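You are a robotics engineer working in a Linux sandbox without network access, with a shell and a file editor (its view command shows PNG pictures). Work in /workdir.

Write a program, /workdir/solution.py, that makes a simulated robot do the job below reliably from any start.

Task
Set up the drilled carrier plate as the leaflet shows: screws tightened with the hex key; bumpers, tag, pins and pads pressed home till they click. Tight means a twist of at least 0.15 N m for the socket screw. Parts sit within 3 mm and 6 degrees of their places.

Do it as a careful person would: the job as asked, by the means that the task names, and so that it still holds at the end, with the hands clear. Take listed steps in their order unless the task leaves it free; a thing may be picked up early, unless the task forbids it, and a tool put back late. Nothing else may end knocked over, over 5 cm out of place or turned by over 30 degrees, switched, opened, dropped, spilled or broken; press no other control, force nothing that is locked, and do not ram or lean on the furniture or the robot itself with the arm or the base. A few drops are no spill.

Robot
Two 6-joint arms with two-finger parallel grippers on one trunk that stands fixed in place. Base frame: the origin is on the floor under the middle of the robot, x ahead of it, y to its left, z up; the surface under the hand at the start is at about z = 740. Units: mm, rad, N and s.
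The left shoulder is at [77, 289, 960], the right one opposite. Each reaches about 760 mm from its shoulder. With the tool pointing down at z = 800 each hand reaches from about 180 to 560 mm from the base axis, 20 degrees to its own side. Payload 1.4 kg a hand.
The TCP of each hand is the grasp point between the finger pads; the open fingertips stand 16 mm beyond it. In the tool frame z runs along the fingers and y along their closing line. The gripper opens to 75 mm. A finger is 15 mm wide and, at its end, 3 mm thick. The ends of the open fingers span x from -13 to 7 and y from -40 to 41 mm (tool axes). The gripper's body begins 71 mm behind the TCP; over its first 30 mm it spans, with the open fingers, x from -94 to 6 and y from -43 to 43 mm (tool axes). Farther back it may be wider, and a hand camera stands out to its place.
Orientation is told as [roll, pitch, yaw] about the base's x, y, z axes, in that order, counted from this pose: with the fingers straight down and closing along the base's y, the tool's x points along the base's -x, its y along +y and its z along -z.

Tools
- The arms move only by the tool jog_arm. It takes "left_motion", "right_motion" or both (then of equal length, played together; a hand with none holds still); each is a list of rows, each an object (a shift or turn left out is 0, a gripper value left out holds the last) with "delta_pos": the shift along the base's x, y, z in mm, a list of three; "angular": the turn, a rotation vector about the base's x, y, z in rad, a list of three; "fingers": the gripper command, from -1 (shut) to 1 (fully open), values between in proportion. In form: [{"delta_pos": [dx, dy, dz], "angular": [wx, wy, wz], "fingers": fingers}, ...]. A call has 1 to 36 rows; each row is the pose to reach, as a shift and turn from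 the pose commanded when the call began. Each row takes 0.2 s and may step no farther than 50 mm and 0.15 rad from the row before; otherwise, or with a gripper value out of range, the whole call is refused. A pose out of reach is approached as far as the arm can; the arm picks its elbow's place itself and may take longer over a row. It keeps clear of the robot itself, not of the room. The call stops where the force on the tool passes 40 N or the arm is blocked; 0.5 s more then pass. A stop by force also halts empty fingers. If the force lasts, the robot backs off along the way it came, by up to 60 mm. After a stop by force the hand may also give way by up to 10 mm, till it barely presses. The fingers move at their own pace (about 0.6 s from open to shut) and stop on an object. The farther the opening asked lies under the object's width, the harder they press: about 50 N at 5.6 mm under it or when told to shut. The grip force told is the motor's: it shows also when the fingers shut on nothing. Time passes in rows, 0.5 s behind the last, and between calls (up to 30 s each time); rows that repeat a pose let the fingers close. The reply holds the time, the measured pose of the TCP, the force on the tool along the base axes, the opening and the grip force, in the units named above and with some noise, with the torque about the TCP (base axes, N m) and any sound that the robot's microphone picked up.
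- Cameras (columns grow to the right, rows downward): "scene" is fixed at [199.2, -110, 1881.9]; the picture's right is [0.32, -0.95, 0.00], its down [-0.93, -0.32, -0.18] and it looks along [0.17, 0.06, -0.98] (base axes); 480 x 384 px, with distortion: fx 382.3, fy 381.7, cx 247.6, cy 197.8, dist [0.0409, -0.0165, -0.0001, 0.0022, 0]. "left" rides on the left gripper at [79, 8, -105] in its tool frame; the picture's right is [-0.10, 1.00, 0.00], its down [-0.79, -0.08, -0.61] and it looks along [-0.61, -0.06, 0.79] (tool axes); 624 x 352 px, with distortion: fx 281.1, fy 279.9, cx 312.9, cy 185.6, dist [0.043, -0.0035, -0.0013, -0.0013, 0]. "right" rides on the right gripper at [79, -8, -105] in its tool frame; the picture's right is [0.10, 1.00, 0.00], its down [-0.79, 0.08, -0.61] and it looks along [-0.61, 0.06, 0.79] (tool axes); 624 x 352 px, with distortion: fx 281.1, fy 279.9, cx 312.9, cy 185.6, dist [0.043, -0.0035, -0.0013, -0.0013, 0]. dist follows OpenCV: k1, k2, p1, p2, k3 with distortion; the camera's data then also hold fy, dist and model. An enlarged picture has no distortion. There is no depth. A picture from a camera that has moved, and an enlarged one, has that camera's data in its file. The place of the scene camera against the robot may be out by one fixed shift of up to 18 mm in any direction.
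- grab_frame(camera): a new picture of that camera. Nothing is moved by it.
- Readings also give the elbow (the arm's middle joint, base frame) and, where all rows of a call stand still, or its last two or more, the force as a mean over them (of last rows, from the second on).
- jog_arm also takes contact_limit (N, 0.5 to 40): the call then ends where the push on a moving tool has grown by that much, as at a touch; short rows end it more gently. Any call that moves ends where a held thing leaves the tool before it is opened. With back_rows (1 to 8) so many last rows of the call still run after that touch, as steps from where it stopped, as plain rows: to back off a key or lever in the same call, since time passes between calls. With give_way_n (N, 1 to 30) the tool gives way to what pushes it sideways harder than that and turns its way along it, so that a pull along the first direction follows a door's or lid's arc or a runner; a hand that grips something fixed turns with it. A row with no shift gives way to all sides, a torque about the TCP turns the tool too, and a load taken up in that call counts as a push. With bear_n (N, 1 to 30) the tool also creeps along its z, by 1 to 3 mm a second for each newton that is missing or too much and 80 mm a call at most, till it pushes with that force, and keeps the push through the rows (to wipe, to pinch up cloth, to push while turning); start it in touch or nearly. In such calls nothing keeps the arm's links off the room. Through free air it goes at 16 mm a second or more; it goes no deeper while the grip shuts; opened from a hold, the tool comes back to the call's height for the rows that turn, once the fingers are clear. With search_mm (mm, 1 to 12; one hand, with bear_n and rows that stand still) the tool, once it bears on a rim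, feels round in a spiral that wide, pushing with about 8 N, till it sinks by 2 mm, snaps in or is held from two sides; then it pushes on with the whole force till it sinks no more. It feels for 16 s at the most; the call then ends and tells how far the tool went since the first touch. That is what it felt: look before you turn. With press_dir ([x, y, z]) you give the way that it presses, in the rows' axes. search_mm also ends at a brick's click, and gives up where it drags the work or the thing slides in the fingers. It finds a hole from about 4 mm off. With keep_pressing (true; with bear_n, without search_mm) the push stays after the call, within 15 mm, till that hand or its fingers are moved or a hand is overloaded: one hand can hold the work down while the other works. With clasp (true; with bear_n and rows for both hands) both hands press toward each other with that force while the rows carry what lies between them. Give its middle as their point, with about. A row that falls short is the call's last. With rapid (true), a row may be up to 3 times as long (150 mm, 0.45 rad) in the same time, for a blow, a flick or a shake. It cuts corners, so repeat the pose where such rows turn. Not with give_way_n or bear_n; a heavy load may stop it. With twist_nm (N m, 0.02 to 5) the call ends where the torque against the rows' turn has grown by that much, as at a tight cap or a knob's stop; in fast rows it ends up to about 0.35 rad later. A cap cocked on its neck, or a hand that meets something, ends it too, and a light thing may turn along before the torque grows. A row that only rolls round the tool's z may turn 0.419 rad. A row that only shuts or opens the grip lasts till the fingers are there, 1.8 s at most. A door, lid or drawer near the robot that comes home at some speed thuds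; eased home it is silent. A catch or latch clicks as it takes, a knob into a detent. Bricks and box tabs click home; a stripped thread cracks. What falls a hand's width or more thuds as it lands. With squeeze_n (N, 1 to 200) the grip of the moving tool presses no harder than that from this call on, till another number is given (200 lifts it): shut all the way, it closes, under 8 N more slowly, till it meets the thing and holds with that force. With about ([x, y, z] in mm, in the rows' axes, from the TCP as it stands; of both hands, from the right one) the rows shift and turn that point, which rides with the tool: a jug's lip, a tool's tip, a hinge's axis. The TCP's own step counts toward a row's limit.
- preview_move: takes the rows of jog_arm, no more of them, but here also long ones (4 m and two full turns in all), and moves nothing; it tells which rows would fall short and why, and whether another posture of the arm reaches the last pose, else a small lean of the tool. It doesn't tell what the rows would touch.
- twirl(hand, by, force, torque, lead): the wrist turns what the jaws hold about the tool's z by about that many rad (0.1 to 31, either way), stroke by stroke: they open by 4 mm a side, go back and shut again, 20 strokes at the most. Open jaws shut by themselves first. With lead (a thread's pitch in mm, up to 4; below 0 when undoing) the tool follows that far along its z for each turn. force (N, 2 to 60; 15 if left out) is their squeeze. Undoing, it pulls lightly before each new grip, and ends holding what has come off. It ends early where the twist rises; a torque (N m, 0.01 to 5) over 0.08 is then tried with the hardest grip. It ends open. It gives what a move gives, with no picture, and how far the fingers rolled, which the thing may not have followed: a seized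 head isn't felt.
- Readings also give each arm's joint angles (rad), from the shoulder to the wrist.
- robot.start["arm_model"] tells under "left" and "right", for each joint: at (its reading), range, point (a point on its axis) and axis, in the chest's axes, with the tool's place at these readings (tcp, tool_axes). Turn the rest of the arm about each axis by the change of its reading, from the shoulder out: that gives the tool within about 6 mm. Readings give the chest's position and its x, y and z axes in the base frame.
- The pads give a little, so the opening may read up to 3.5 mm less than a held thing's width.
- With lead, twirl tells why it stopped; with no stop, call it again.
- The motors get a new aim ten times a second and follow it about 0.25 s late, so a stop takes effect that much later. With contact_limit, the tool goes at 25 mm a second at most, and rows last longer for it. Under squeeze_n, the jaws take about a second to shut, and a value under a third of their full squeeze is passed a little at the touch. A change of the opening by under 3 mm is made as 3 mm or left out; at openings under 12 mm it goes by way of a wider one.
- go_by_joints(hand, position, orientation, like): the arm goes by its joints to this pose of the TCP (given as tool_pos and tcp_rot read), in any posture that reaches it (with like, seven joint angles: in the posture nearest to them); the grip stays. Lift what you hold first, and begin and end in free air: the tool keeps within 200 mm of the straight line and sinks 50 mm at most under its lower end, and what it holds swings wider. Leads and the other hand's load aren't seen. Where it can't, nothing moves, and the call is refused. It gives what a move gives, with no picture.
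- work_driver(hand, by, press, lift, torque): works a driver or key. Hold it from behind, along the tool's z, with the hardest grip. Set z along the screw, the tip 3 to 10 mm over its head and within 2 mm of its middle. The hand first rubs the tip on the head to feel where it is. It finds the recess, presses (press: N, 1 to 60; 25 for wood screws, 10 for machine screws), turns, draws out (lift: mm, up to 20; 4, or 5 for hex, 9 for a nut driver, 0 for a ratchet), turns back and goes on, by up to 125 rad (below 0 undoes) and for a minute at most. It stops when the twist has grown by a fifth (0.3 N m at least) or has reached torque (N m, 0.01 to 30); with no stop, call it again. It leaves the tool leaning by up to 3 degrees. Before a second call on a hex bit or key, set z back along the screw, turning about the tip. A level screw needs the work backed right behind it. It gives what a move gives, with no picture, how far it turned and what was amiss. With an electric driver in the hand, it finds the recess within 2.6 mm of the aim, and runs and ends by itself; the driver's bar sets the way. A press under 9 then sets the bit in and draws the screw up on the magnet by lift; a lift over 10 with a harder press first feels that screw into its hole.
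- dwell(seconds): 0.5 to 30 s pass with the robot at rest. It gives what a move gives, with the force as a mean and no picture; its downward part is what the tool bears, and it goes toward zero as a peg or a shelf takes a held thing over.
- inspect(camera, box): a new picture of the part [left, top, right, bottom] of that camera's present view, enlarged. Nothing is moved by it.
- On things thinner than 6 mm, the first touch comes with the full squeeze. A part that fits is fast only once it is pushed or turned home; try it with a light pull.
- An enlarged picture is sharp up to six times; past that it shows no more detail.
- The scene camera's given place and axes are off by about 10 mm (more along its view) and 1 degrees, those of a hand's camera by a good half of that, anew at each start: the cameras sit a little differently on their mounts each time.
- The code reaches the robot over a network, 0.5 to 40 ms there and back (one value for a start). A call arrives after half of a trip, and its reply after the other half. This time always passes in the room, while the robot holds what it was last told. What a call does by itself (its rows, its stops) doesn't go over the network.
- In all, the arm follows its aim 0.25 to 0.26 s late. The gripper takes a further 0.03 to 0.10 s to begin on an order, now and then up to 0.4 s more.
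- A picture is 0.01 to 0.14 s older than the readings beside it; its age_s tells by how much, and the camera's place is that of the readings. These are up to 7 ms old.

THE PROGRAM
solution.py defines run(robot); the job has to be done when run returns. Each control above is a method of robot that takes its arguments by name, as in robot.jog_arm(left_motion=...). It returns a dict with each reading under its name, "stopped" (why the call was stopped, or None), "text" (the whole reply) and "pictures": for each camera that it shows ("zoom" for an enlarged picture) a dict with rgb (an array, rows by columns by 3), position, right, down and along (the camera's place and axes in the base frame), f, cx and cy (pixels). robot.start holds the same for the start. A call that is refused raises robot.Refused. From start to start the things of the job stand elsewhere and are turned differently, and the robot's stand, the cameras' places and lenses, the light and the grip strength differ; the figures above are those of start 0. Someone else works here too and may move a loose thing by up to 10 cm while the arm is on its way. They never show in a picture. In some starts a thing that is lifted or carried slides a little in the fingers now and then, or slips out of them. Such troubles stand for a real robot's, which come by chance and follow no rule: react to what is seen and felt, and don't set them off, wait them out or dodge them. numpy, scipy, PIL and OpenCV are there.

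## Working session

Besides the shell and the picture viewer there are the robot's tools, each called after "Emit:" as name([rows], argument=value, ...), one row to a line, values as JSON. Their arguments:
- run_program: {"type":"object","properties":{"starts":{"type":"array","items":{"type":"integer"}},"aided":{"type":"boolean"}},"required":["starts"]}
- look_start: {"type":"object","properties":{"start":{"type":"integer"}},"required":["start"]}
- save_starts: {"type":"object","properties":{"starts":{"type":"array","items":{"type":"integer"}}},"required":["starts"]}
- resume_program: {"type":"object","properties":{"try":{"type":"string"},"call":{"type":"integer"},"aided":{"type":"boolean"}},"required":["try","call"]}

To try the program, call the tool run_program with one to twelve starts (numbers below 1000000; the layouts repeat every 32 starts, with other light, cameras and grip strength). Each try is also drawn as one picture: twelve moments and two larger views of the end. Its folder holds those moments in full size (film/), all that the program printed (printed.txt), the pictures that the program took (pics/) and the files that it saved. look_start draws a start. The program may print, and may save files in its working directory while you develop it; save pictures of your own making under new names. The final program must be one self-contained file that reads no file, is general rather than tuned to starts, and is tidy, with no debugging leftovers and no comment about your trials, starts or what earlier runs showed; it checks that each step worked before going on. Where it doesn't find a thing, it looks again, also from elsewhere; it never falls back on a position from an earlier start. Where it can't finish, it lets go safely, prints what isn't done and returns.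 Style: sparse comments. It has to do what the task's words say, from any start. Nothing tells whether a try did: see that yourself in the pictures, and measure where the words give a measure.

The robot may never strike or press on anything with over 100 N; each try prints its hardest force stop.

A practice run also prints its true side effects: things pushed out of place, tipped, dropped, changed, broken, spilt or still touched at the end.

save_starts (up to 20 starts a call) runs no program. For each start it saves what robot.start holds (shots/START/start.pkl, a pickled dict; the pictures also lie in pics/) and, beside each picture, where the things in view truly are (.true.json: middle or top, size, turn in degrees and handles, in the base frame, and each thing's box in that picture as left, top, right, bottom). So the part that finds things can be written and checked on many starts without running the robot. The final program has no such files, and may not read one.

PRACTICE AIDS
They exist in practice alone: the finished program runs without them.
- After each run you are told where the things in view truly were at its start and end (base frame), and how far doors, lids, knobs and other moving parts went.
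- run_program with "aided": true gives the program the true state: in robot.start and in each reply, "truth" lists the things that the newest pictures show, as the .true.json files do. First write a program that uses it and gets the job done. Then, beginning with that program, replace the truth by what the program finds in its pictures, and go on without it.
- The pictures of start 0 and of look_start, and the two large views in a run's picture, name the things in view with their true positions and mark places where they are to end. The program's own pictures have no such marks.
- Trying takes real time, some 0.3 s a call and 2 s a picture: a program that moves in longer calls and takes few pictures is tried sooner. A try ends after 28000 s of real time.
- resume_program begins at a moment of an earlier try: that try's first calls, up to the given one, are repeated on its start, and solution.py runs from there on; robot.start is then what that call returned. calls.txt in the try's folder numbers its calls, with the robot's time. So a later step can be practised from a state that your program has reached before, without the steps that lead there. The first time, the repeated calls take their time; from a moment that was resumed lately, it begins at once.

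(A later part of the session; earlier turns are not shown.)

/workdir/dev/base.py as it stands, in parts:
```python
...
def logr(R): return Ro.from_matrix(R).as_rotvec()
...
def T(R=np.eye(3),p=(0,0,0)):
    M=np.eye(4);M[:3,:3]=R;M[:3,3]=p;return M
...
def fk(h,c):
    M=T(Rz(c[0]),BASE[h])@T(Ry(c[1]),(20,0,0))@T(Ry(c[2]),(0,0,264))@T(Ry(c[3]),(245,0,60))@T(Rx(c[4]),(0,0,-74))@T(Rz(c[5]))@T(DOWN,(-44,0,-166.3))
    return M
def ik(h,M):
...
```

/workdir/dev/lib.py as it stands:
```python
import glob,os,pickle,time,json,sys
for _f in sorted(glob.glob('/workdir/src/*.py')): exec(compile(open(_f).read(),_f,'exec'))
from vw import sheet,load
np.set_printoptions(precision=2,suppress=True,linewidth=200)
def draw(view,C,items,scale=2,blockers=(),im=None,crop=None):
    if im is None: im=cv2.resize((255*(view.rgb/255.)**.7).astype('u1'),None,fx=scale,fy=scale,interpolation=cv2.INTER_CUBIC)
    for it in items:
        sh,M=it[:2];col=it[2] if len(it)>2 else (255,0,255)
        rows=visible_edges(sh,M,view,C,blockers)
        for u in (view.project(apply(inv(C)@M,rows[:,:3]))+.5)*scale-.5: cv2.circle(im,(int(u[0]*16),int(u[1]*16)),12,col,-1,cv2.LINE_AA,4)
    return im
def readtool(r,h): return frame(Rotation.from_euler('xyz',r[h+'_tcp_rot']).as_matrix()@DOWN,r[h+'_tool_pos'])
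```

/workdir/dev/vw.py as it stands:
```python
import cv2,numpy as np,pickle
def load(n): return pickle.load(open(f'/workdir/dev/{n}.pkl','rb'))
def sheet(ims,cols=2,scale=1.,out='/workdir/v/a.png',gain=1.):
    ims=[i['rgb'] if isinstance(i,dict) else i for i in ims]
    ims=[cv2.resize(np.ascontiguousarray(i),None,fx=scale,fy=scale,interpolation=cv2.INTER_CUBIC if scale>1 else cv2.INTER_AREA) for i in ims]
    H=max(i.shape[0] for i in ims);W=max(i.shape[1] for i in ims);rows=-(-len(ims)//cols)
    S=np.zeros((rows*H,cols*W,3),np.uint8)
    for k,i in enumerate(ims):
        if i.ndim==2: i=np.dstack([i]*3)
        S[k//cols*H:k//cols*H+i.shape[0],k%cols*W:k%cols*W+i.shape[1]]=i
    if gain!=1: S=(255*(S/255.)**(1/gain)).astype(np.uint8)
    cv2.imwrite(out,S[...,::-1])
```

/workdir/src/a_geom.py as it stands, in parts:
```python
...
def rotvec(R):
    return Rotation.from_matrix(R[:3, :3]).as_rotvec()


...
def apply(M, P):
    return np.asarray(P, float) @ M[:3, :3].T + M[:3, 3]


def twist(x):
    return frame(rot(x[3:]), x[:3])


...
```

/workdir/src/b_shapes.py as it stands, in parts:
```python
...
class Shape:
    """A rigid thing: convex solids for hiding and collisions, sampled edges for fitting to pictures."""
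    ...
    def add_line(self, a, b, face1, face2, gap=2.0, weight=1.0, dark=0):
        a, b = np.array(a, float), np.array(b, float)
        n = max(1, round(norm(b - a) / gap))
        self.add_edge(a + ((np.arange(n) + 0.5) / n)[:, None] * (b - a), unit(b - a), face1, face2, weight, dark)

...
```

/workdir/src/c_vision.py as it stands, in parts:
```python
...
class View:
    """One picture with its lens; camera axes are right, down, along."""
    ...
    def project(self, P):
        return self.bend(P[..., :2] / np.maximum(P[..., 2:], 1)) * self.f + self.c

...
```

```bash
cd /workdir/dev; cat > t7.py <<'E'
from base import *
np.set_printoptions(precision=1,suppress=True,linewidth=200)
def err(A,B): return np.r_[A[:3,3]-B[:3,3],np.degrees(logr(A[:3,:3]@B[:3,:3].T))]
for n in (0,6,19):
    rec=pickle.load(open(f'ex4r_{n}.pkl','rb'))
    line=''
    for r in rec:
        if r['tag'] in('A0','A','B','C'):
            e=err(r['M'],r['goal']);key=(r['tag'][0],r['goal'][0,3])
            if line and key!=last: print(line);line=''
            if not line: line=f"{n} {key[0]} d{ik('left',r['goal'])[1]:.0f} "
            last=key;line+=' |%4.1f %4.1f %4.1f %3.1f'%(*e[:3],np.linalg.norm(e[3:]))
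    print(line)
E
python t7.py
```

```text
0 A d429  | 0.1 -0.2 -0.2 0.1 | 0.2 -0.2 -0.1 0.1 | 0.2 -0.1 -0.1 0.1 | 0.2 -0.1 -0.1 0.1 | 1.7 -0.5  1.7 0.3 |-0.7  1.2 -1.4 0.5
0 A d430  | 0.6  1.0  1.5 0.3 | 0.8 -0.4  1.6 0.2 |-0.2 -0.3  0.2 0.2 | 0.0 -0.0  0.2 0.1 |-0.3 -0.4 -0.2 0.1 |-0.2 -0.2 -0.1 0.2
0 A d430  |-1.8 -1.0  1.4 0.2 |-1.2  0.1  0.7 0.3 | 1.1 -1.0 -0.9 0.3 | 1.1 -0.9 -1.0 0.3 |-0.3  1.2 -0.6 0.2 |-0.1  0.7 -0.3 0.2
0 B d423  | 0.7  0.5  2.3 0.2 |-0.1 -0.4  0.6 0.2 |-0.2 -0.5  0.1 0.1 | 0.1 -0.8  0.5 0.0
0 B d414  | 0.6 -0.5  3.1 0.2 | 0.4 -1.0  1.0 0.2 | 0.1  0.7  0.1 0.3 |-0.5  0.4 -0.9 0.2
0 C d424  | 0.8 -0.3  0.4 0.2 |-0.7 -0.4 -0.4 0.2 |-0.6  0.7  0.6 0.3 |-0.1 -0.4 -0.8 0.2
0 C d426  | 0.4  0.3 -0.6 0.2 |-0.0 -1.0  0.7 0.1 |-1.1  0.5 -0.4 0.2 | 0.6 -0.1  0.4 0.2
0 A d406  | 0.0 -0.8  1.9 0.4 |-0.1 -0.9  1.9 0.4 |-0.4 -0.5  0.2 0.1 | 0.1  0.8 -0.2 0.2 | 0.1  0.4 -1.0 0.1 |-0.2  0.1 -0.8 0.2
0 A d400  |-1.2 -1.2 -1.4 0.5 |-0.5 -0.6 -0.5 0.4 |-0.3 -0.2 -0.7 0.1 | 0.3  0.6 -0.7 0.1 | 0.1  0.5 -0.5 0.1 | 0.0  0.5 -0.3 0.1
0 A d394  | 2.4  0.6 -1.0 0.3 |-0.4 -0.4 -0.6 0.4 |-0.5 -0.6 -0.4 0.3 |-0.5 -0.1 -0.5 0.3 |-1.0  0.2 -0.4 0.3 |-0.9  0.4 -0.4 0.3
0 B d392  | 1.7 -0.1  3.4 0.3 |-0.9 -0.5 -0.1 0.1 |-0.3 -0.0  0.2 0.1 | 0.1  0.3 -0.3 0.1
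0 B d400  | 0.2 -0.5  2.7 0.4 | 0.5  0.3  0.7 0.6 | 0.2 -0.2  0.8 0.3 |-0.0  0.4 -0.7 0.1
0 C d396  |-0.3 -0.5 -0.1 0.2 | 0.2 -0.6 -0.5 0.2 |-1.2  0.7 -0.2 0.1 | 0.3  0.0 -0.9 0.1
0 C d411  | 0.5 -0.5 -0.5 0.2 |-0.9  0.2 -0.8 0.2 | 0.3 -0.2 -0.3 0.2 |-0.3  0.8  0.6 0.2
0 A d377  |-0.5  0.3  1.3 0.4 |-0.5  0.3  0.5 0.3 | 0.5 -0.3 -0.3 0.2 | 0.5 -0.3 -0.1 0.2 | 0.6 -0.2 -0.1 0.2 | 0.3 -0.8 -0.3 0.2
0 A d370  | 1.2 -1.1 -1.3 0.2 | 0.9 -0.1 -1.0 0.2 | 0.6 -0.4 -1.0 0.2 |-0.4 -0.5  0.7 0.1 |-0.8  0.4  0.1 0.2 |-0.7  0.5  0.2 0.2
0 A d378  |-2.4  1.0  1.2 0.4 |-0.8  0.2  0.6 0.3 |-0.1 -0.1  0.6 0.3 | 0.1 -0.2 -1.1 0.3 | 0.3 -0.2 -1.1 0.3 | 0.9 -0.9  0.3 0.1
0 B d366  | 0.5 -0.6  4.4 0.5 | 1.1 -0.8 -0.9 0.2 |-0.4  0.2  0.4 0.2 | 0.2  0.2 -0.2 0.2
0 B d364  |-0.2 -0.5  4.0 0.5 | 0.4  0.0 -0.4 0.2 | 0.3  0.4 -0.8 0.1 |-0.4  0.2  0.8 0.1
0 C d376  |-0.2 -0.4 -0.4 0.4 |-0.0  0.1 -0.3 0.2 |-0.2  0.7 -0.1 0.1 |-0.7  1.2 -0.0 0.1
0 C d375  | 0.3 -0.6 -0.6 0.1 |-0.2 -0.3 -0.7 0.1 | 0.3  0.7  0.3 0.1 |-0.5 -0.3 -0.0 0.3
6 A d358  | 0.7 -2.2  2.8 0.3 |-0.0 -0.7  1.2 0.2 |-0.1  0.3  0.1 0.1 |-0.1  0.1  0.1 0.1 | 0.1  0.2 -0.1 0.1 |-0.0  0.2 -0.1 0.1
6 A d362  |-1.3  0.0 -2.9 0.3 |-0.4 -0.1 -0.8 0.1 |-0.2  0.3 -0.6 0.1 | 0.5 -0.1  0.4 0.1 | 0.7 -0.1  0.4 0.1 | 0.6 -0.2  0.8 0.1
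6 A d363  | 0.4 -0.9  3.7 0.6 |-0.4  0.4 -0.8 0.2 |-0.4  0.4 -0.8 0.2 | 0.1  0.0 -0.5 0.2 |-0.0 -0.1 -0.6 0.4 | 0.1  0.2 -0.5 0.2
6 B d362  | 1.2  0.9  2.8 0.2 | 0.6 -0.3 -0.1 0.1 |-1.2 -0.6  1.0 0.3 | 0.5 -0.5 -0.8 0.4
6 B d356  | 0.6 -0.3  3.5 0.4 | 0.9 -0.4 -0.5 0.1 |-0.4 -0.1 -0.2 0.1 |-0.6  0.5  0.6 0.1
6 C d370  |-0.2 -0.2 -0.5 0.1 |-0.1  0.3  0.3 0.2 |-0.3  0.4  0.3 0.1 | 0.4  0.8 -1.7 0.2
6 C d357  |-0.4  0.3  0.6 0.1 |-0.3 -0.0  0.2 0.1 | 1.0 -0.5 -1.1 0.1 | 0.4  0.4  0.8 0.2
6 A d331  |-0.5  0.0 -2.2 0.4 |-0.4 -0.2 -1.5 0.3 |-0.4 -0.9 -0.1 0.1 | 0.5  0.3  1.2 0.3 | 0.6  0.7  1.2 0.2 | 0.2 -0.7  1.1 0.2
6 A d331  | 0.9  0.8  0.7 0.4 |-0.2  0.4  0.3 0.2 |-0.2  0.4  0.3 0.2 |-0.7 -0.1 -0.2 0.2 |-0.1  0.4 -0.2 0.4 | 0.2  0.7 -0.0 0.3
6 A d329  | 0.4  2.0 -0.9 0.7 |-1.1  0.5 -0.6 0.4 | 0.1  0.3 -0.5 0.1 |-0.0 -0.4 -0.3 0.1 |-0.0 -0.2 -0.4 0.1 |-0.0 -0.2 -0.4 0.1
6 B d338  | 0.8  1.1  3.3 0.2 | 0.0 -1.0 -0.5 0.4 |-0.4 -0.0 -0.1 0.4 | 0.0  0.2 -0.3 0.4
6 B d330  | 0.9  0.1  2.7 0.4 |-0.3 -0.3  0.8 0.3 | 0.8  0.5 -0.6 0.3 |-0.1 -0.2 -0.4 0.2
6 C d336  |-0.7  0.2 -1.8 0.4 | 0.5 -0.1  0.8 0.3 | 1.3  0.6  0.9 0.3 |-0.9  0.2  1.0 0.2
6 C d342  | 1.1 -0.4 -1.5 0.1 |-2.1 -0.1  1.0 0.1 | 1.3  0.6  0.5 0.2 |-0.5  0.5 -1.2 0.2
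6 A d308  | 1.6 -0.4 -1.3 0.3 | 1.1 -1.0 -0.4 0.2 | 0.1  0.1 -0.0 0.2 | 0.1  0.2 -0.0 0.2 |-1.3  0.5 -0.9 0.5 | 0.2  1.5 -0.2 0.1
6 A d320  | 1.0  0.7  1.9 0.6 | 0.5  0.4  0.8 0.2 | 0.7  0.2 -0.7 0.0 | 0.4 -0.3 -1.2 0.1 |-0.6  0.3 -2.1 0.2 |-0.7  0.2 -2.3 0.2
6 A d314  | 0.5  0.5 -2.8 0.4 | 0.5 -0.3 -0.7 0.1 | 0.7 -0.0  0.6 0.1 | 0.2  0.8  0.6 0.2 |-0.0  0.1  0.7 0.1 |-0.1  0.1  0.7 0.3
6 B d314  | 1.3  0.2  2.1 0.2 |-0.0  0.3  0.7 0.2 | 1.3  0.0 -0.2 0.2 |-2.5  0.1 -0.3 0.1
6 B d303  | 0.2  0.3  3.2 0.2 | 0.9  0.1 -1.2 0.3 |-0.8 -1.1  1.1 0.2 |-0.1  0.3  0.3 0.2
6 C d313  | 0.5 -0.1  1.1 0.1 |-1.3  1.4 -0.8 0.1 | 0.9 -0.2 -0.4 0.1 | 0.4 -0.3 -0.1 0.1
6 C d315  | 0.6  1.1  0.7 0.3 |-1.4  0.4 -0.4 0.3 |-0.4  0.0 -0.9 0.2 |-0.7 -0.5 -0.0 0.1
19 A d404  |-1.7 -1.0 -2.9 0.7 |-0.6 -0.5 -1.3 0.4 |-0.3 -0.2  0.7 0.1 |-0.3 -0.2  0.7 0.1 | 0.6  0.3  0.5 0.3 | 0.2 -0.0  0.2 0.3
19 A d400  | 0.5  0.6  3.4 0.6 |-0.4  0.6  0.2 0.1 |-0.2  0.6  0.3 0.0 |-0.6  0.1 -1.0 0.2 |-0.1 -0.4 -0.4 0.1 | 0.2 -0.4 -0.4 0.1
19 A d413  | 2.1  0.7  1.6 0.5 | 1.6 -0.9  1.4 0.5 | 0.5 -0.1  0.0 0.2 |-0.9 -0.5 -0.7 0.3 |-1.4  0.2 -0.6 0.5 |-1.2  0.4 -0.5 0.5
19 B d413  | 0.3  0.6  2.4 0.2 | 0.4 -0.5 -0.1 0.3 |-0.5  0.9  1.0 0.2 | 0.0 -0.5 -0.0 0.2
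19 B d415  |-0.3 -0.3  1.9 0.1 | 0.5 -0.4  1.4 0.1 | 0.0  0.0 -0.4 0.1 |-0.6  0.1 -0.3 0.2
19 C d413  |-0.1  0.0 -0.2 0.2 |-0.3 -0.1 -0.1 0.0 | 0.2  0.0 -0.4 0.1 | 0.3  0.0  0.1 0.1
19 C d407  |-0.4  0.3 -0.6 0.0 | 0.1 -0.3 -0.6 0.1 | 0.8 -0.4  0.5 0.1 |-0.4  0.5  0.1 0.3
19 A d385  |-2.2 -0.3  0.9 0.3 |-1.1 -0.6  0.3 0.3 | 1.2 -0.2  0.7 0.4 | 0.7 -0.1 -0.1 0.2 | 0.7  0.1  0.0 0.2 | 0.7  0.1  0.0 0.2
19 A d376  |-0.8  1.6 -3.9 1.1 |-1.0  0.0 -0.3 0.1 |-0.8 -1.1  0.1 0.1 |-0.6 -0.5 -0.1 0.1 | 0.0  0.3 -0.0 0.2 | 0.1  0.3 -0.0 0.2
19 A d379  |-0.5  0.8 -3.2 0.3 | 0.5  0.5 -1.4 0.3 | 0.3  0.3 -0.5 0.3 | 0.4  0.3 -0.5 0.3 |-0.4 -0.6  0.9 0.3 |-0.3 -0.3  0.9 0.4
19 B d387  | 0.7 -0.9  3.8 0.3 | 0.0  0.2 -0.2 0.2 | 0.6  0.3  0.0 0.2 |-0.2 -0.4 -0.2 0.4
19 B d373  | 0.9 -1.3  2.8 0.3 |-0.0  0.1  0.2 0.1 |-0.1  0.2 -0.6 0.2 |-0.2  0.2  1.0 0.2
19 C d373  |-1.0  0.3 -2.2 0.5 | 0.4 -0.0  1.1 0.2 | 0.5  0.1  0.2 0.3 | 0.5 -0.4 -0.1 0.1
19 C d384  | 0.5  0.6 -0.5 0.1 | 0.4 -0.3  1.0 0.1 |-0.6  0.3 -0.3 0.1 |-0.5 -0.2 -0.4 0.1
19 A d345  |-0.9 -0.5 -3.0 0.7 | 0.1  0.4 -1.4 0.3 |-0.0 -0.1 -0.2 0.2 | 0.1  0.2 -0.2 0.2 |-0.0  0.1  0.6 0.1 |-0.0  0.1  0.6 0.1
19 A d361  | 1.7  1.4  3.0 0.9 |-0.4  0.4 -0.9 0.4 |-0.1 -0.1 -0.6 0.3 |-0.6  0.0 -1.3 0.3 |-0.6  0.0 -1.1 0.3 |-1.0 -0.3 -2.1 0.4
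19 A d362  |-1.4 -0.6  1.4 0.2 | 1.5 -0.5  1.5 0.4 | 1.2 -0.3  0.9 0.4 |-0.0  0.2 -0.3 0.2 |-0.0  0.2 -0.1 0.2 |-0.0  0.2 -0.1 0.2
19 B d342  | 1.4  0.8  2.8 0.2 |-0.4 -0.6  0.5 0.3 | 0.6 -0.5  0.5 0.2 |-1.1  0.4 -1.0 0.2
19 B d356  | 0.8 -0.0  3.3 0.3 | 0.7 -0.1 -0.2 0.2 |-0.1  0.7  0.5 0.2 |-0.1 -0.0 -0.1 0.3
19 C d356  |-1.5  0.5 -1.3 0.5 |-0.3  0.2 -0.5 0.3 | 0.8 -0.0  0.8 0.5 | 1.0 -0.5  0.8 0.3
19 C d357  | 1.3 -0.0  0.5 0.4 |-0.3  0.8 -0.8 0.2 | 0.6 -0.7  1.0 0.2 |-1.5  0.5 -0.9 0.3
```

```bash
cd /workdir/dev; cat > t8.py <<'E'
from base import *
import sys
np.set_printoptions(precision=1,suppress=True,linewidth=200)
def err(A,B): return np.r_[A[:3,3]-B[:3,3],np.degrees(logr(A[:3,:3]@B[:3,:3].T))]
for n in sys.argv[1:]:
    rec=pickle.load(open(f'ex4r_{n}.pkl','rb'))
    for r in rec:
        if r['tag'] in('press','limit','zero','up10','bear','up30'):
            print(n,r['tag'],r['t'],r['M'][:3,3],err(r['M'],r['C']),r['F'],r['Tq'],r['st'])
    for t in('limit','bear'): print([r for r in rec if r['tag']==t][0]['text'][:700])
E
python t8.py 19
```

```text
19 press 223.4 [430.  161.  804.5] [ 1.6  0.2  3.8 -0.2 -0.2  0. ] [-0.8, 0.4, -0.1] [-0.01, 0.01, 0.01] None
19 press 224.3 [429.8 161.2 803.4] [ 1.4  0.4  4.7 -0.2 -0.3  0. ] [-0.2, 0.5, -0.6] [0.0, 0.03, 0.01] None
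19 press 225.3 [429.3 161.1 800. ] [ 0.9  0.3  3.3 -0.2 -0.2  0. ] [0.6, -0.4, 0.1] [0.01, 0.03, 0.04] None
19 press 226.2 [429.5 161.5 797.8] [ 1.1  0.7  3.1 -0.1 -0.2  0. ] [2.5, -1.2, 0.2] [0.01, 0.04, 0.02] None
19 press 227.1 [429.3 161.1 796.1] [ 0.9  0.3  3.4 -0.2 -0.2  0. ] [0.0, 0.0, 0.6] [0.04, 0.01, 0.03] None
19 press 228.0 [429.1 161.2 794.5] [ 0.7  0.4  3.8 -0.2 -0.2  0. ] [0.6, 0.7, 0.8] [0.01, 0.0, -0.02] None
19 press 229.0 [428.8 161.5 791.6] [ 0.4  0.7  2.9 -0.1 -0.1  0. ] [-0.1, -0.1, 0.0] [-0.01, 0.02, 0.02] None
19 press 229.9 [429.  161.5 790. ] [ 0.6  0.7  3.3 -0.1 -0.1  0. ] [0.5, -0.6, 0.1] [0.01, 0.03, 0.01] None
19 press 230.8 [430.2 160.9 788.7] [ 1.8  0.1  4.  -0.2 -0.2  0. ] [-0.2, 0.3, 1.3] [0.0, 0.02, 0.03] None
19 press 231.7 [429.7 160.9 786. ] [ 1.3  0.1  3.3 -0.2 -0.2  0. ] [0.5, -0.4, 0.8] [0.01, -0.01, 0.01] None
19 press 232.6 [429.5 161.2 783.8] [ 1.1  0.4  3.1 -0.2 -0.1  0. ] [-3.4, 1.6, 1.4] [-0.01, 0.05, -0.01] None
19 press 233.6 [429.9 160.8 782.8] [ 1.5 -0.   4.1 -0.2 -0.3  0. ] [0.4, 0.0, 1.3] [-0.03, -0.01, 0.04] None
19 press 234.5 [430.1 160.8 782.6] [ 1.7 -0.   5.9 -0.2 -0.3  0. ] [-1.0, 1.5, 2.5] [-0.02, -0.06, 0.01] None
19 press 235.4 [430.2 160.8 782.4] [ 1.8 -0.   7.7 -0.2 -0.3  0. ] [-1.4, 0.4, 3.4] [0.02, -0.05, 0.0] None
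19 press 236.3 [430.2 160.6 782.3] [ 1.8 -0.2  9.6 -0.2 -0.3  0. ] [-1.2, 0.8, 4.1] [-0.04, -0.06, 0.02] None
19 press 237.2 [430.3 160.6 782.1] [ 1.9 -0.2 11.4 -0.2 -0.3 -0.1] [1.0, 0.6, 4.6] [-0.01, -0.04, 0.0] None
19 press 238.2 [430.3 160.6 782. ] [ 1.9 -0.2 13.3 -0.2 -0.3 -0.1] [0.6, 0.5, 5.9] [-0.05, -0.02, 0.05] None
19 press 239.1 [430.3 160.6 781.8] [ 1.9 -0.2 15.1 -0.2 -0.3 -0.1] [0.0, 0.2, 7.2] [0.01, -0.05, -0.01] None
19 press 240.0 [430.4 160.6 781.6] [ 2.  -0.2 16.9 -0.2 -0.3 -0.1] [0.7, 0.0, 8.0] [0.04, -0.05, -0.02] None
19 press 240.9 [430.1 160.6 781.4] [ 1.7 -0.2 18.7 -0.2 -0.3  0. ] [-1.0, 1.1, 7.6] [0.03, -0.04, 0.02] None
19 press 241.9 [430.2 160.8 781.3] [ 1.8 -0.  20.6 -0.2 -0.3  0. ] [-1.5, 0.8, 9.1] [-0.02, -0.05, 0.03] None
19 press 242.8 [430.3 160.8 781.1] [ 1.9 -0.  22.4 -0.2 -0.3  0. ] [0.0, 0.0, 10.6] [-0.01, -0.01, 0.04] None
19 press 243.7 [430.2 160.6 780.9] [ 1.8 -0.2 24.2 -0.2 -0.3  0. ] [0.0, -0.5, 11.6] [0.02, 0.0, 0.02] None
19 press 244.6 [430.4 160.6 780.8] [ 2.  -0.2 26.1 -0.2 -0.3  0. ] [-0.8, 0.0, 11.7] [-0.01, -0.02, 0.0] None
19 press 245.5 [430.4 160.6 780.6] [ 2.  -0.2 27.9 -0.2 -0.4 -0.1] [-0.2, -0.3, 11.6] [0.0, -0.06, 0.01] None
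19 press 246.4 [430.4 160.6 780.5] [ 2.  -0.2 29.8 -0.2 -0.4 -0.1] [-0.3, 0.5, 13.1] [-0.03, -0.07, 0.03] None
19 press 247.4 [430.6 161.7 780.3] [ 2.2  0.9 31.6 -0.2 -0.3  0.1] [-1.4, 0.7, 13.5] [0.0, -0.01, 0.04] None
19 press 248.3 [430.4 160.7 780.2] [ 2.  -0.1 33.5 -0.2 -0.4 -0.1] [-0.6, -0.2, 13.4] [0.02, -0.03, -0.01] None
19 press 249.2 [430.4 160.8 780.1] [ 2.  -0.  35.4 -0.2 -0.4 -0.1] [-2.0, 1.3, 14.7] [0.0, -0.04, 0.02] None
19 press 250.1 [430.5 160.8 779.9] [ 2.1 -0.  37.2 -0.2 -0.4 -0.1] [-2.3, 1.2, 15.6] [-0.02, -0.08, 0.0] None
19 limit 254.0 [429.  161.8 783.4] [ 0.6  1.  30.7 -0.1  0.   0. ] [-1.8, 0.2, 0.9] [-0.01, -0.02, -0.02] stopped in row 7 (left hand): the force on the tool changed by as much as was asked; the commanded pose now lies on the row's line, as far along as the tool got
19 zero 255.1 [429.5 161.  783.5] [ 0.5 -0.8  0.1 -0.1 -0.1 -0.1] [-0.3, 0.1, 1.2] [-0.04, 0.0, 0.01] None
19 up10 256.2 [426.8 162.2 787.3] [-2.2  0.4 -6.1  0.1  0.5 -0.1] [-0.4, -0.5, -1.1] [0.01, 0.01, 0.01] None
19 bear 259.7 [430.6 160.6 780.2] [  1.6  -1.2 -13.2  -0.2  -0.5  -0.1] [-1.3, 0.2, 15.1] [0.0, -0.05, 0.04] None
19 zero 260.9 [430.6 160.6 780.3] [0.  0.  0.1 0.  0.  0. ] [-2.0, 0.1, 14.4] [-0.01, -0.04, 0.01] None
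19 up10 262.0 [430.3 160.6 781.2] [-0.3  0.  -9.  -0.  -0.1 -0. ] [-0.9, 0.3, 10.2] [0.0, 0.03, 0.01] None
19 up30 263.1 [426.  162.5 783.8] [ -4.6   1.9 -36.4   0.4   0.9  -0. ] [0.6, -0.5, -0.4] [0.01, 0.01, -0.01] None
19 press 269.6 [471.9 168.6 789. ] [  3.5  -2.2 -11.7  -0.1  -0.9  -0.2] [-3.9, 0.7, 11.7] [0.07, 0.13, 0.02] None
19 press 270.6 [473.  168.3 788.8] [ 4.6 -2.5 -9.9 -0.2 -1.2 -0.2] [-3.9, 0.5, 10.5] [0.08, 0.14, 0.02] None
19 press 271.5 [474.4 167.9 788.6] [ 6.  -2.9 -8.1 -0.3 -1.5 -0.2] [-4.5, 1.7, 10.9] [0.02, 0.14, 0.03] None
19 press 272.4 [475.1 167.7 788.5] [ 6.7 -3.1 -6.2 -0.3 -1.7 -0.2] [-4.2, 2.1, 14.8] [0.04, 0.17, -0.01] None
19 press 273.3 [475.6 167.4 788.4] [ 7.2 -3.4 -4.3 -0.4 -1.9 -0.2] [-6.4, 1.0, 14.3] [0.07, 0.14, 0.02] None
19 press 274.2 [476.3 167.  788.2] [ 7.9 -3.8 -2.5 -0.4 -2.  -0.2] [-6.3, 1.2, 13.6] [0.09, 0.16, -0.03] None
19 press 275.2 [477.5 166.7 788.3] [ 9.1 -4.1 -0.4 -0.6 -2.3 -0.2] [-6.1, 2.2, 15.3] [0.1, 0.18, -0.01] None
19 press 276.1 [479.1 166.2 788. ] [10.7 -4.6  1.3 -0.6 -2.7 -0.2] [-6.5, 1.5, 15.7] [0.07, 0.16, 0.02] None
19 press 277.0 [480.  165.6 788. ] [11.6 -5.2  3.3 -0.7 -3.  -0.2] [-6.1, 2.0, 16.9] [0.08, 0.23, 0.01] None
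19 press 277.9 [481.4 165.8 787.6] [13.  -5.   4.9 -0.9 -3.3 -0.2] [-7.6, 1.2, 16.7] [0.06, 0.2, 0.01] None
19 press 278.9 [482.6 165.4 787.5] [14.2 -5.4  6.8 -0.8 -3.5 -0.1] [-7.3, 1.1, 18.4] [0.06, 0.21, 0.03] None
19 press 279.8 [484.1 164.8 787.6] [15.7 -6.   8.9 -0.9 -3.7 -0.1] [-7.3, 2.4, 18.5] [0.08, 0.19, 0.03] None
19 press 280.7 [485.9 164.2 787.6] [17.5 -6.6 10.9 -1.1 -4.2 -0.1] [-7.1, 2.0, 19.5] [0.06, 0.24, -0.01] None
19 press 281.6 [488.1 163.9 787.6] [19.7 -6.9 12.9 -1.2 -4.7 -0.1] [-7.6, 1.2, 19.8] [0.07, 0.18, 0.0] None
19 press 282.6 [489.9 163.1 787.3] [21.5 -7.7 14.6 -1.4 -5.1 -0.1] [-8.3, 2.1, 20.9] [0.07, 0.22, -0.01] None
19 press 283.5 [491.7 162.6 787.4] [23.3 -8.2 16.7 -1.5 -5.5 -0.1] [-7.5, 1.4, 20.8] [0.08, 0.22, 0.01] None
19 press 284.4 [494.1 161.8 787.3] [25.7 -9.  18.6 -1.6 -5.9 -0.1] [-8.7, 1.8, 22.3] [0.06, 0.26, 0.05] None
19 press 285.3 [496.3 161.2 787.4] [27.9 -9.6 20.7 -1.8 -6.5 -0.1] [-8.6, 3.3, 22.9] [0.08, 0.24, -0.01] None
19 press 286.2 [498.8 160.1 787.3] [ 30.4 -10.7  22.6  -2.   -7.1  -0.1] [-7.4, 2.8, 23.0] [0.11, 0.28, 0.01] None
19 press 287.1 [503.  159.4 787.3] [ 34.6 -11.4  24.6  -2.3  -7.9  -0.2] [-6.5, 0.5, 21.8] [0.06, 0.2, 0.07] None
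19 press 288.1 [505.  158.8 787.2] [ 36.6 -12.   26.5  -2.3  -8.4  -0. ] [-8.0, 1.9, 23.3] [0.04, 0.18, 0.0] None
19 press 289.0 [507.9 158.  787.4] [ 39.5 -12.8  28.7  -2.6  -9.1  -0.1] [-9.0, 3.1, 23.2] [0.08, 0.15, 0.01] None
19 press 289.9 [509.7 157.2 787. ] [ 41.3 -13.6  30.3  -2.7  -9.5  -0.1] [-9.2, 2.2, 23.6] [0.08, 0.22, 0.01] None
19 press 290.8 [511.9 156.7 786.9] [ 43.5 -14.1  32.2  -2.8 -10.   -0.1] [-9.5, 2.6, 24.3] [0.06, 0.19, 0.0] None
19 press 291.8 [514.4 155.8 786.9] [ 46.  -15.   34.2  -3.1 -10.6  -0.2] [-9.4, 3.2, 24.2] [0.13, 0.18, 0.02] None
19 press 292.7 [516.7 154.8 786.7] [ 48.3 -16.   36.   -3.2 -11.1  -0.1] [-8.1, 1.6, 24.1] [0.05, 0.18, -0.02] None
19 press 293.6 [518.4 154.2 786.9] [ 50.  -16.6  38.2  -3.4 -11.6  -0.2] [-10.1, 2.5, 24.0] [0.08, 0.22, 0.0] None
19 press 294.5 [521.7 153.1 786.8] [ 53.3 -17.7  40.1  -3.6 -12.3  -0.1] [-9.7, 2.2, 25.2] [0.08, 0.19, -0.03] None
19 press 295.4 [524.2 152.6 786.7] [ 55.8 -18.2  42.   -3.7 -12.8  -0.1] [-9.0, 2.3, 25.1] [0.06, 0.19, 0.02] None
19 press 296.4 [526.5 151.8 786.8] [ 58.1 -19.   44.1  -3.8 -13.3  -0. ] [-8.6, 1.6, 24.6] [0.08, 0.18, 0.01] None
19 limit 299.3 [504.9 159.  795. ] [ 36.5 -11.8  42.3  -2.2  -8.4  -0.1] [-0.2, -0.2, 0.1] [-0.03, -0.09, -0.02] stopped in row 3 (left hand): the force on the tool changed by as much as was asked; the commanded pose now lies on the row's line, as far along as the tool got
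19 zero 300.4 [504.8 159.  794.9] [-0.1  0.  -0.1  0.   0.   0. ] [-0.1, 0.2, -0.7] [0.0, -0.03, 0.05] None
19 up10 301.5 [496.1 161.6 795.3] [-8.8  2.6 -9.7  0.7  2.1 -0. ] [-0.1, -0.5, -1.2] [0.02, -0.01, 0.01] None
19 bear 305.0 [522.  153.7 790.3] [ 17.1  -5.3 -14.7  -1.3  -4.4   0.1] [-5.2, 1.4, 10.1] [0.02, 0.05, -0.01] None
19 zero 306.1 [522.  153.7 790.3] [0. 0. 0. 0. 0. 0.] [-4.2, 1.9, 12.0] [0.05, 0.08, -0.02] None
19 up10 307.3 [522.1 153.4 791.2] [ 0.1 -0.3 -9.1  0.   0.   0. ] [-2.5, 0.6, 7.3] [0.0, 0.01, -0.02] None
19 up30 308.4 [505.1 157.5 793.2] [-16.9   3.8 -37.1   1.4   4.5  -0.1] [4.1, -0.6, -1.4] [-0.03, -0.08, -0.02] None
t: 254.0
left_tool_pos: [429.0, 161.8, 783.4]
left_tcp_rot: [-0.001, 0.0, -0.361]
left_wrist_force: [-1.8, 0.2, 0.9]
left_torque: [-0.01, -0.02, -0.02]
left_grip_width: 0.0
left_finger_force: 40.8
left_joint angles: [0.358, 0.824, 0.0, 1.463, 0.855, 1.569, -0.003]
left_elbow: [260.0, 224.9, 1139.1]
right_tool_pos: [260.0, -479.4, 979.7]
right_tcp_rot: [-0.004, 0.002, -0.735]
right_wrist_force: [0.4, -0.7, 0.0]
right_torque: [0.04, 0.01, 0.0]
right_grip_width: 0.0
right_finger_force: 43.6
right_joint angles: [-0.73, 0.155, 0.0, 1.66, 1.328, 1.574, 0.003]
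right_elbow: [105.0, -341.1, 1221.2]
left joints allow a turn about the tool's z of: [2.094, -2.094]
chest position: [0.3, -0.1, 960.0]
ches
t: 259.7
left_tool_pos: [430.6, 160.6, 780.2]
left_tcp_rot: [-0.002, -0.009, -0.363]
left_wrist_force: [-1.3, 0.2, 15.1]
left_mean force: [-1.11, 0.54, 10.12]
left_torque: [0.0, -0.05, 0.04]
left_grip_width: 0.0
left_finger_force: 41.4
left_joint angles: [0.36, 0.827, 0.0, 1.468, 0.836, 1.569, -0.003]
left_elbow: [261.0, 224.9, 1138.9]
right_tool_pos: [260.0, -479.4, 979.7]
right_tcp_rot: [-0.004, 0.002, -0.735]
right_wrist_force: [-0.6, -0.6, 0.7]
right_mean force: [-0.02, -0.1, 0.05]
right_torque: [-0.04, -0.03, -0.01]
right_grip_width: 0.0
right_finger_force: 43.5
right_joint angles: [-0.73, 0.155, 0.0, 1.66, 1.328, 1.573, 0.003]
right_elbow: [105.0, -341.1, 1221.2]
left joints allow a tu
```

```bash
cd /workdir/dev; cat > t9.py <<'E'
from base import *
def jac(h,c):
    M=fk(h,c);J=[]
    for i in range(6):
        d=np.zeros(6);d[i]=1e-5;N=fk(h,c+d);J.append(np.r_[(N[:3,3]-M[:3,3])/1e3,logr(N[:3,:3]@M[:3,:3].T)]/1e-5)
    return np.array(J).T
for n in (0,6,19):
    rec=pickle.load(open(f'ex4r_{n}.pkl','rb'));X=[];Y=[]
    for r in rec:
        if r['tag']=='limit' and X and not r is None and 0: break
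        if r['tag']=='limit': break
        if r['tag']=='press':
            c=ik('left',r['M'])[0];X.append(ik('left',r['C'])[0]-c);Y.append(-jac('left',c).T@np.r_[r['F'],r['Tq']])
    X=np.array(X);Y=np.array(Y)
    print(n,'K',[np.polyfit(X[:,i],Y[:,i],1).round(2) for i in range(6)])
    for x,y in list(zip(X,Y))[::4]: print('   ',x*1000,y)
E
python t9.py
```

```text
0 K [array([-86.63,  -0.11]), array([77.57,  0.17]), array([87.69, -0.5 ]), array([12.42,  0.16]), array([26124.31,    52.21]), array([-13.61,  -0.  ])]
    [ -1.09   0.8    9.52 -10.32  -2.     0.38] [ 0.07 -0.22 -0.55 -0.42  0.03 -0.04]
    [-1.1   2.43  9.7  -9.12 -2.    0.4 ] [ 0.4   0.27  0.01 -0.16  0.14 -0.08]
    [-1.28  4.38  5.5  -7.88 -2.    0.58] [-0.    0.07  0.11  0.05 -0.   -0.02]
    [ -0.6   12.18  12.45 -22.64  -2.    -0.1 ] [-0.15  1.65  1.05  0.1  -0.07 -0.03]
    [ -0.12  27.56  17.46 -42.02  -2.     1.42] [ 0.05  2.76  1.29 -0.34  0.02 -0.03]
    [ -0.7   42.71  22.77 -62.48  -2.    -0.  ] [-0.47  3.3   1.38 -0.58 -0.18  0.04]
    [ -0.4   58.44  27.44 -82.88  -2.    -0.3 ] [-0.6   5.05  2.4  -0.62 -0.22  0.03]
    [  -1.19   73.9    31.33 -102.22   -2.      0.49] [-0.08  5.33  1.66 -1.48 -0.03  0.03]
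6 K [array([-23.51,   0.02]), array([74.77, -0.22]), array([93.07, -0.02]), array([14.43,  0.05]), array([32.86,  0.08]), array([-2.66,  0.  ])]
    [-3.09  4.04  3.58 -3.61 -1.99  2.58] [ 0.28  0.14  0.67  0.47  0.13 -0.03]
    [-1.05  6.33  1.75 -3.07 -1.99  2.54] [ 0.3   0.14 -0.13 -0.21  0.12 -0.04]
    [-0.28 10.4  -2.13 -1.27 -1.99  0.77] [-0.07 -0.11 -0.3  -0.21 -0.05 -0.  ]
    [ -1.44  16.56   4.79 -14.34  -1.99   0.93] [ 0.01  1.25  0.64 -0.15  0.01 -0.02]
    [ -1.34  34.39  10.39 -37.77  -1.99   0.83] [-0.1   2.91  1.36 -0.47 -0.07  0.01]
    [ -1.    52.67  15.24 -60.91  -2.     0.49] [ 0.42  3.7   1.69 -0.65  0.21 -0.05]
    [  0.03  68.72  21.78 -85.5   -1.99   1.46] [ 0.08  4.66  1.4  -1.47  0.04 -0.01]
    [  -0.32   87.23   26.09 -109.31   -2.      0.81] [ 0.02  5.85  1.75 -1.88  0.    0.02]
19 K [array([-22.09,  -0.13]), array([83.05, -0.25]), array([93.4 , -0.22]), array([10.  ,  0.01]), array([-5.02, -0.02]), array([ 7.61, -0.03])]
    [-2.46  5.59  7.09 -7.68  2.01  2.23] [-0.05 -0.18 -0.33 -0.22 -0.   -0.01]
    [-1.74  7.77  1.43 -4.2   1.01  1.51] [-0.03  0.2   0.09 -0.05 -0.03 -0.03]
    [-2.41  5.8   7.74 -8.54  2.01  2.18] [-0.11  0.42  0.12 -0.14 -0.03 -0.02]
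    [ -2.12  11.77   5.55 -10.32   2.01   1.89] [-0.43  0.74 -0.   -0.39 -0.18  0.04]
    [ -1.66  25.31  13.42 -31.75   2.02   3.43] [-0.32  2.32  1.24 -0.12 -0.07 -0.02]
    [ -2.2   40.77  17.35 -51.12   2.01   1.97] [-0.12  3.17  1.1  -0.74 -0.03 -0.02]
    [ -1.36  55.27  23.08 -71.36   1.02   3.13] [ 0.13  4.4   2.13 -0.45  0.04 -0.03]
    [ -1.78  71.87  25.8  -90.67   1.02   3.55] [-0.22  5.14  1.86 -1.15 -0.1   0.  ]
```

```bash
cd /workdir
cd dev; python -c "
from vw import *
L=load('ex4_0')
print([(i,p['tag'],p['read'][p['cam']+'_grip_width']) for i,p in enumerate(L[:22])])
sheet([L[i] for i in (10,11,12,13,14,15,17,19,9)],cols=3,scale=1,gain=1.6)
"
```

```text
[(0, 'f', 74.9), (1, 'f z', 74.9), (2, 'f z', 74.9), (3, 'f', 38.0), (4, 'f z', 38.0), (5, 'f z', 38.0), (6, 'f', 14.8), (7, 'f z', 14.8), (8, 'f', 0.0), (9, 'f z', 0.0), (10, 'f', 74.9), (11, 'f z', 74.9), (12, 'f z', 74.9), (13, 'f', 38.0), (14, 'f z', 38.0), (15, 'f z', 38.0), (16, 'f', 14.8), (17, 'f z', 14.8), (18, 'f', 0.0), (19, 'f z', 0.0), (20, 'touch', 0.0), (21, 'touch', 0.0)]
```

View /workdir/v/a.png

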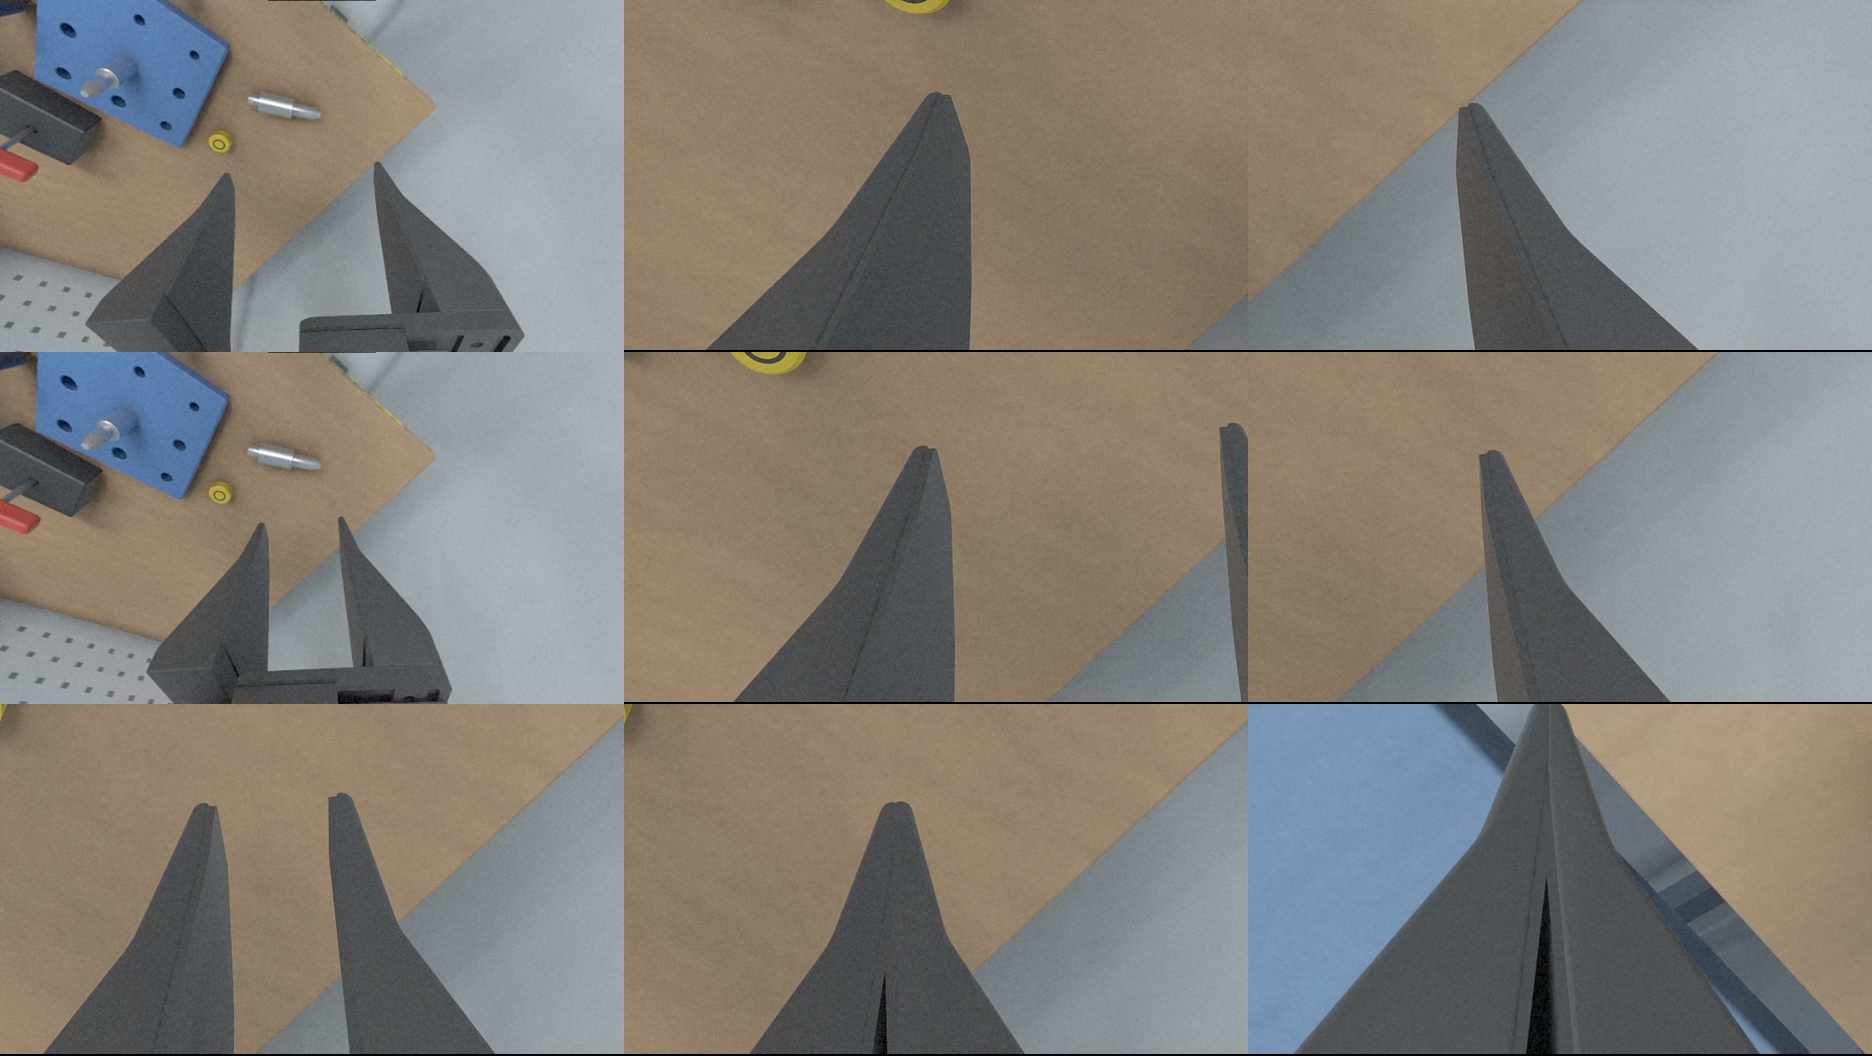

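```bash
cd /workdir/dev; cat > t10.py <<'E'
from lib import *
L=load('ex4_0')
obs={'knee':[(11,-1,204,232),(12,1,323,233),(14,-1,214,231),(15,1,317,230),(17,-1,134,233),(17,1,402,227),(19,-1,209,233),(19,1,323,229)],
'tip':[(11,-1,326,96),(12,1,211,107),(14,-1,313,97),(15,1,231,103),(17,-1,217,102),(17,1,329,93)],
'far':[(11,-1,346,153),(12,1,208,172),(14,-1,327,160),(17,-1,228,166),(17,1,329,155)],
'otip':[(11,-1,303,97),(12,1,236,107),(14,-1,291,97),(15,1,255,103),(17,-1,195,104),(17,1,353,95),(19,-1,259,104),(19,1,288,104)]}
V={i:View(L[i]) for i in range(10,20)}
X0=inv(readtool(L[10]['read'],'left'))@V[10].told
names=list(obs)
def res(x):
    X=X0@twist(np.r_[0,0,0,x[:3]]);X[:3,3]+=[0,x[3],0];r=[]
    for k,n in enumerate(names):
        p=x[4+3*k:7+3*k]
        for i,s,u,v in obs[n]:
            w=L[i]['read']['left_grip_width']/2
            r+=list(V[i].project(apply(inv(X),[p[0],s*(p[1]+w),p[2]]))-(u,v))
    return np.r_[r,x[:3]/.01]
r=least_squares(res,np.zeros(16));print(X0[:3,3],np.degrees(r.x[:3]),r.x[3],dict(zip(names,r.x[4:].reshape(-1,3))),r.fun.std())
E
python t10.py
```

```text
[  79.43    8.16 -105.8 ] [ 0.03  0.88 -0.58] 3.29763003831725 {'knee': array([  0.6 ,   6.91, -14.29]), 'tip': array([-1.26, -0.09, 14.31]), 'far': array([-10.74,  -0.48,  13.02]), 'otip': array([-0.32,  2.5 , 12.62])} 2.509206202512237
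```

```bash
cd /workdir/dev; cat > t11.py <<'E'
from lib import *
def fingers(w,p):
    s=Shape()
    for g in (1,-1):
        q=lambda x,y,z:(x,g*(y+w/2),z)
        s.add_line(q(5.5,p['oy'],p['oz']),q(p['kx'],p['ky'],p['kz']),EX,EX,1,dark=g)
        s.add_line(q(p['kx'],p['ky'],p['kz']),q(p['bx'],p['by'],-40),EX,EX,2,dark=g)
        s.add_line(q(5,0.3,16),q(5,2.,16),EX,EX,.2,dark=g)
        if g*(8-g*w/2)<-3 or 1:
            s.add_line(q(p['fx'],p['fy'],p['fz']),q(4.7,p['ty'],16),-g*EY,-g*EY,1,dark=g)
            s.add_line(q(p['jx'],p['jy'],-15),q(p['fx'],p['fy'],p['fz']),-g*EY,-g*EY,2,dark=g)
    s.solids=[];s.middle=np.zeros(3);s.radius=1
    return s
par=dict(oy=2.5,oz=14.5,kx=6.6,ky=6.9,kz=-12.5,bx=6.6,by=21,fx=-4.7,fy=0.,fz=15.,ty=0.,jx=-35.,jy=0.)
cams=[]
for n in (0,6,19):
    L=load(f'ex4_{n}')
    for o,h in ((0,'right'),(10,'left')):
        X0=inv(readtool(L[o]['read'],h))@View(L[o]).told
        cams.append([[(View(L[o+i]),L[o+i]['read'][h+'_grip_width']) for i in (0,1,2,4,5,7)],X0,np.eye(4)])
def ev(par,upd=False,search=False):
    t=0
    for c in cams:
        rows=[];M=c[2]
        if upd:
            cov=np.diag(np.square([5,5,5,.012,.012,.012] if search else [2,2,2,.01,.01,.01]))
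            for k,ids in enumerate(((0,),(1,2),(3,4),(5,))):
                f=fit(fingers(c[0][ids[0]][1],par),M,[(c[0][i][0],c[1]) for i in ids],cov,pivot=np.eye(4),search=search and k<2);M=f.pose;cov=f.cov*(4 if k==0 else 1)
            c[2]=M
        for ids in ((1,2),(3,4),(5,)):
            t+=fit(fingers(c[0][ids[0]][1],par),M,[(c[0][i][0],c[1]) for i in ids],[.03]*3+[1e-4]*3,search=False).score
    return t/18
if __name__=='__main__':
    best=ev(par,True,True);print(best)
    for st in (2,1,.5,.25,.25):
        for k in par:
            for sg in(1,-1):
                while 1:
                    q=dict(par);q[k]+=sg*st*(.3 if k[1]=='y' and k!='by' else 1)
                    e=ev(q)
                    if e>best+.001: best,par=e,q
                    else: break
        best=ev(par,True);print(round(best,3),{k:round(v,2) for k,v in par.items()})
    for c in cams: print(c[1][:3,3],c[2][:3,3],np.degrees(rotvec(c[2])))
    sheet([draw(c[0][i][0],c[1],[(fingers(c[0][i][1],par),c[2])],1) for c in cams[2:5] for i in (1,4,5)],3)
E
time python t11.py
```

```text
0.06479103535262298
0.072 {'oy': 3.1, 'oz': 14.5, 'kx': 6.6, 'ky': 6.9, 'kz': -14.5, 'bx': 6.6, 'by': 21, 'fx': -4.7, 'fy': 0.0, 'fz': 15.0, 'ty': 0.0, 'jx': -35.0, 'jy': 0.0}
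0.08 {'oy': 3.1, 'oz': 14.5, 'kx': 6.6, 'ky': 6.9, 'kz': -15.5, 'bx': 6.6, 'by': 21, 'fx': -4.7, 'fy': 0.0, 'fz': 15.0, 'ty': 0.0, 'jx': -35.0, 'jy': 0.0}
0.081 {'oy': 3.1, 'oz': 14.5, 'kx': 6.6, 'ky': 6.9, 'kz': -15.5, 'bx': 6.6, 'by': 21, 'fx': -4.7, 'fy': 0.0, 'fz': 15.0, 'ty': 0.0, 'jx': -35.0, 'jy': 0.0}
0.083 {'oy': 3.1, 'oz': 14.5, 'kx': 6.6, 'ky': 6.9, 'kz': -15.75, 'bx': 6.6, 'by': 21, 'fx': -4.7, 'fy': 0.0, 'fz': 15.0, 'ty': 0.0, 'jx': -35.0, 'jy': 0.0}
0.083 {'oy': 3.1, 'oz': 14.5, 'kx': 6.6, 'ky': 6.9, 'kz': -15.75, 'bx': 6.6, 'by': 21, 'fx': -4.7, 'fy': 0.0, 'fz': 15.0, 'ty': 0.0, 'jx': -35.0, 'jy': 0.0}
[  79.57   -8.77 -104.8 ] [ 0.6  -1.41  2.33] [-4.87  2.71 -2.95]
[  79.43    8.16 -105.8 ] [-2.73  2.21  4.13] [ 0.81 -1.07  0.55]
[  78.01   -7.68 -105.14] [-0.07  3.8  -5.01] [-3.85  1.56 -1.51]
[  78.91    6.96 -106.24] [-8.06  5.85  1.54] [3.25 0.15 4.96]
[  77.86   -7.42 -104.73] [ 2.11 -7.12 -1.23] [ 0.33  0.07 -0.29]
[  79.13    7.06 -106.01] [9.57 2.53 4.4 ] [ 3.08  3.1  -1.05]
real	0m16.362s
user	0m16.254s
sys	0m0.248s
```

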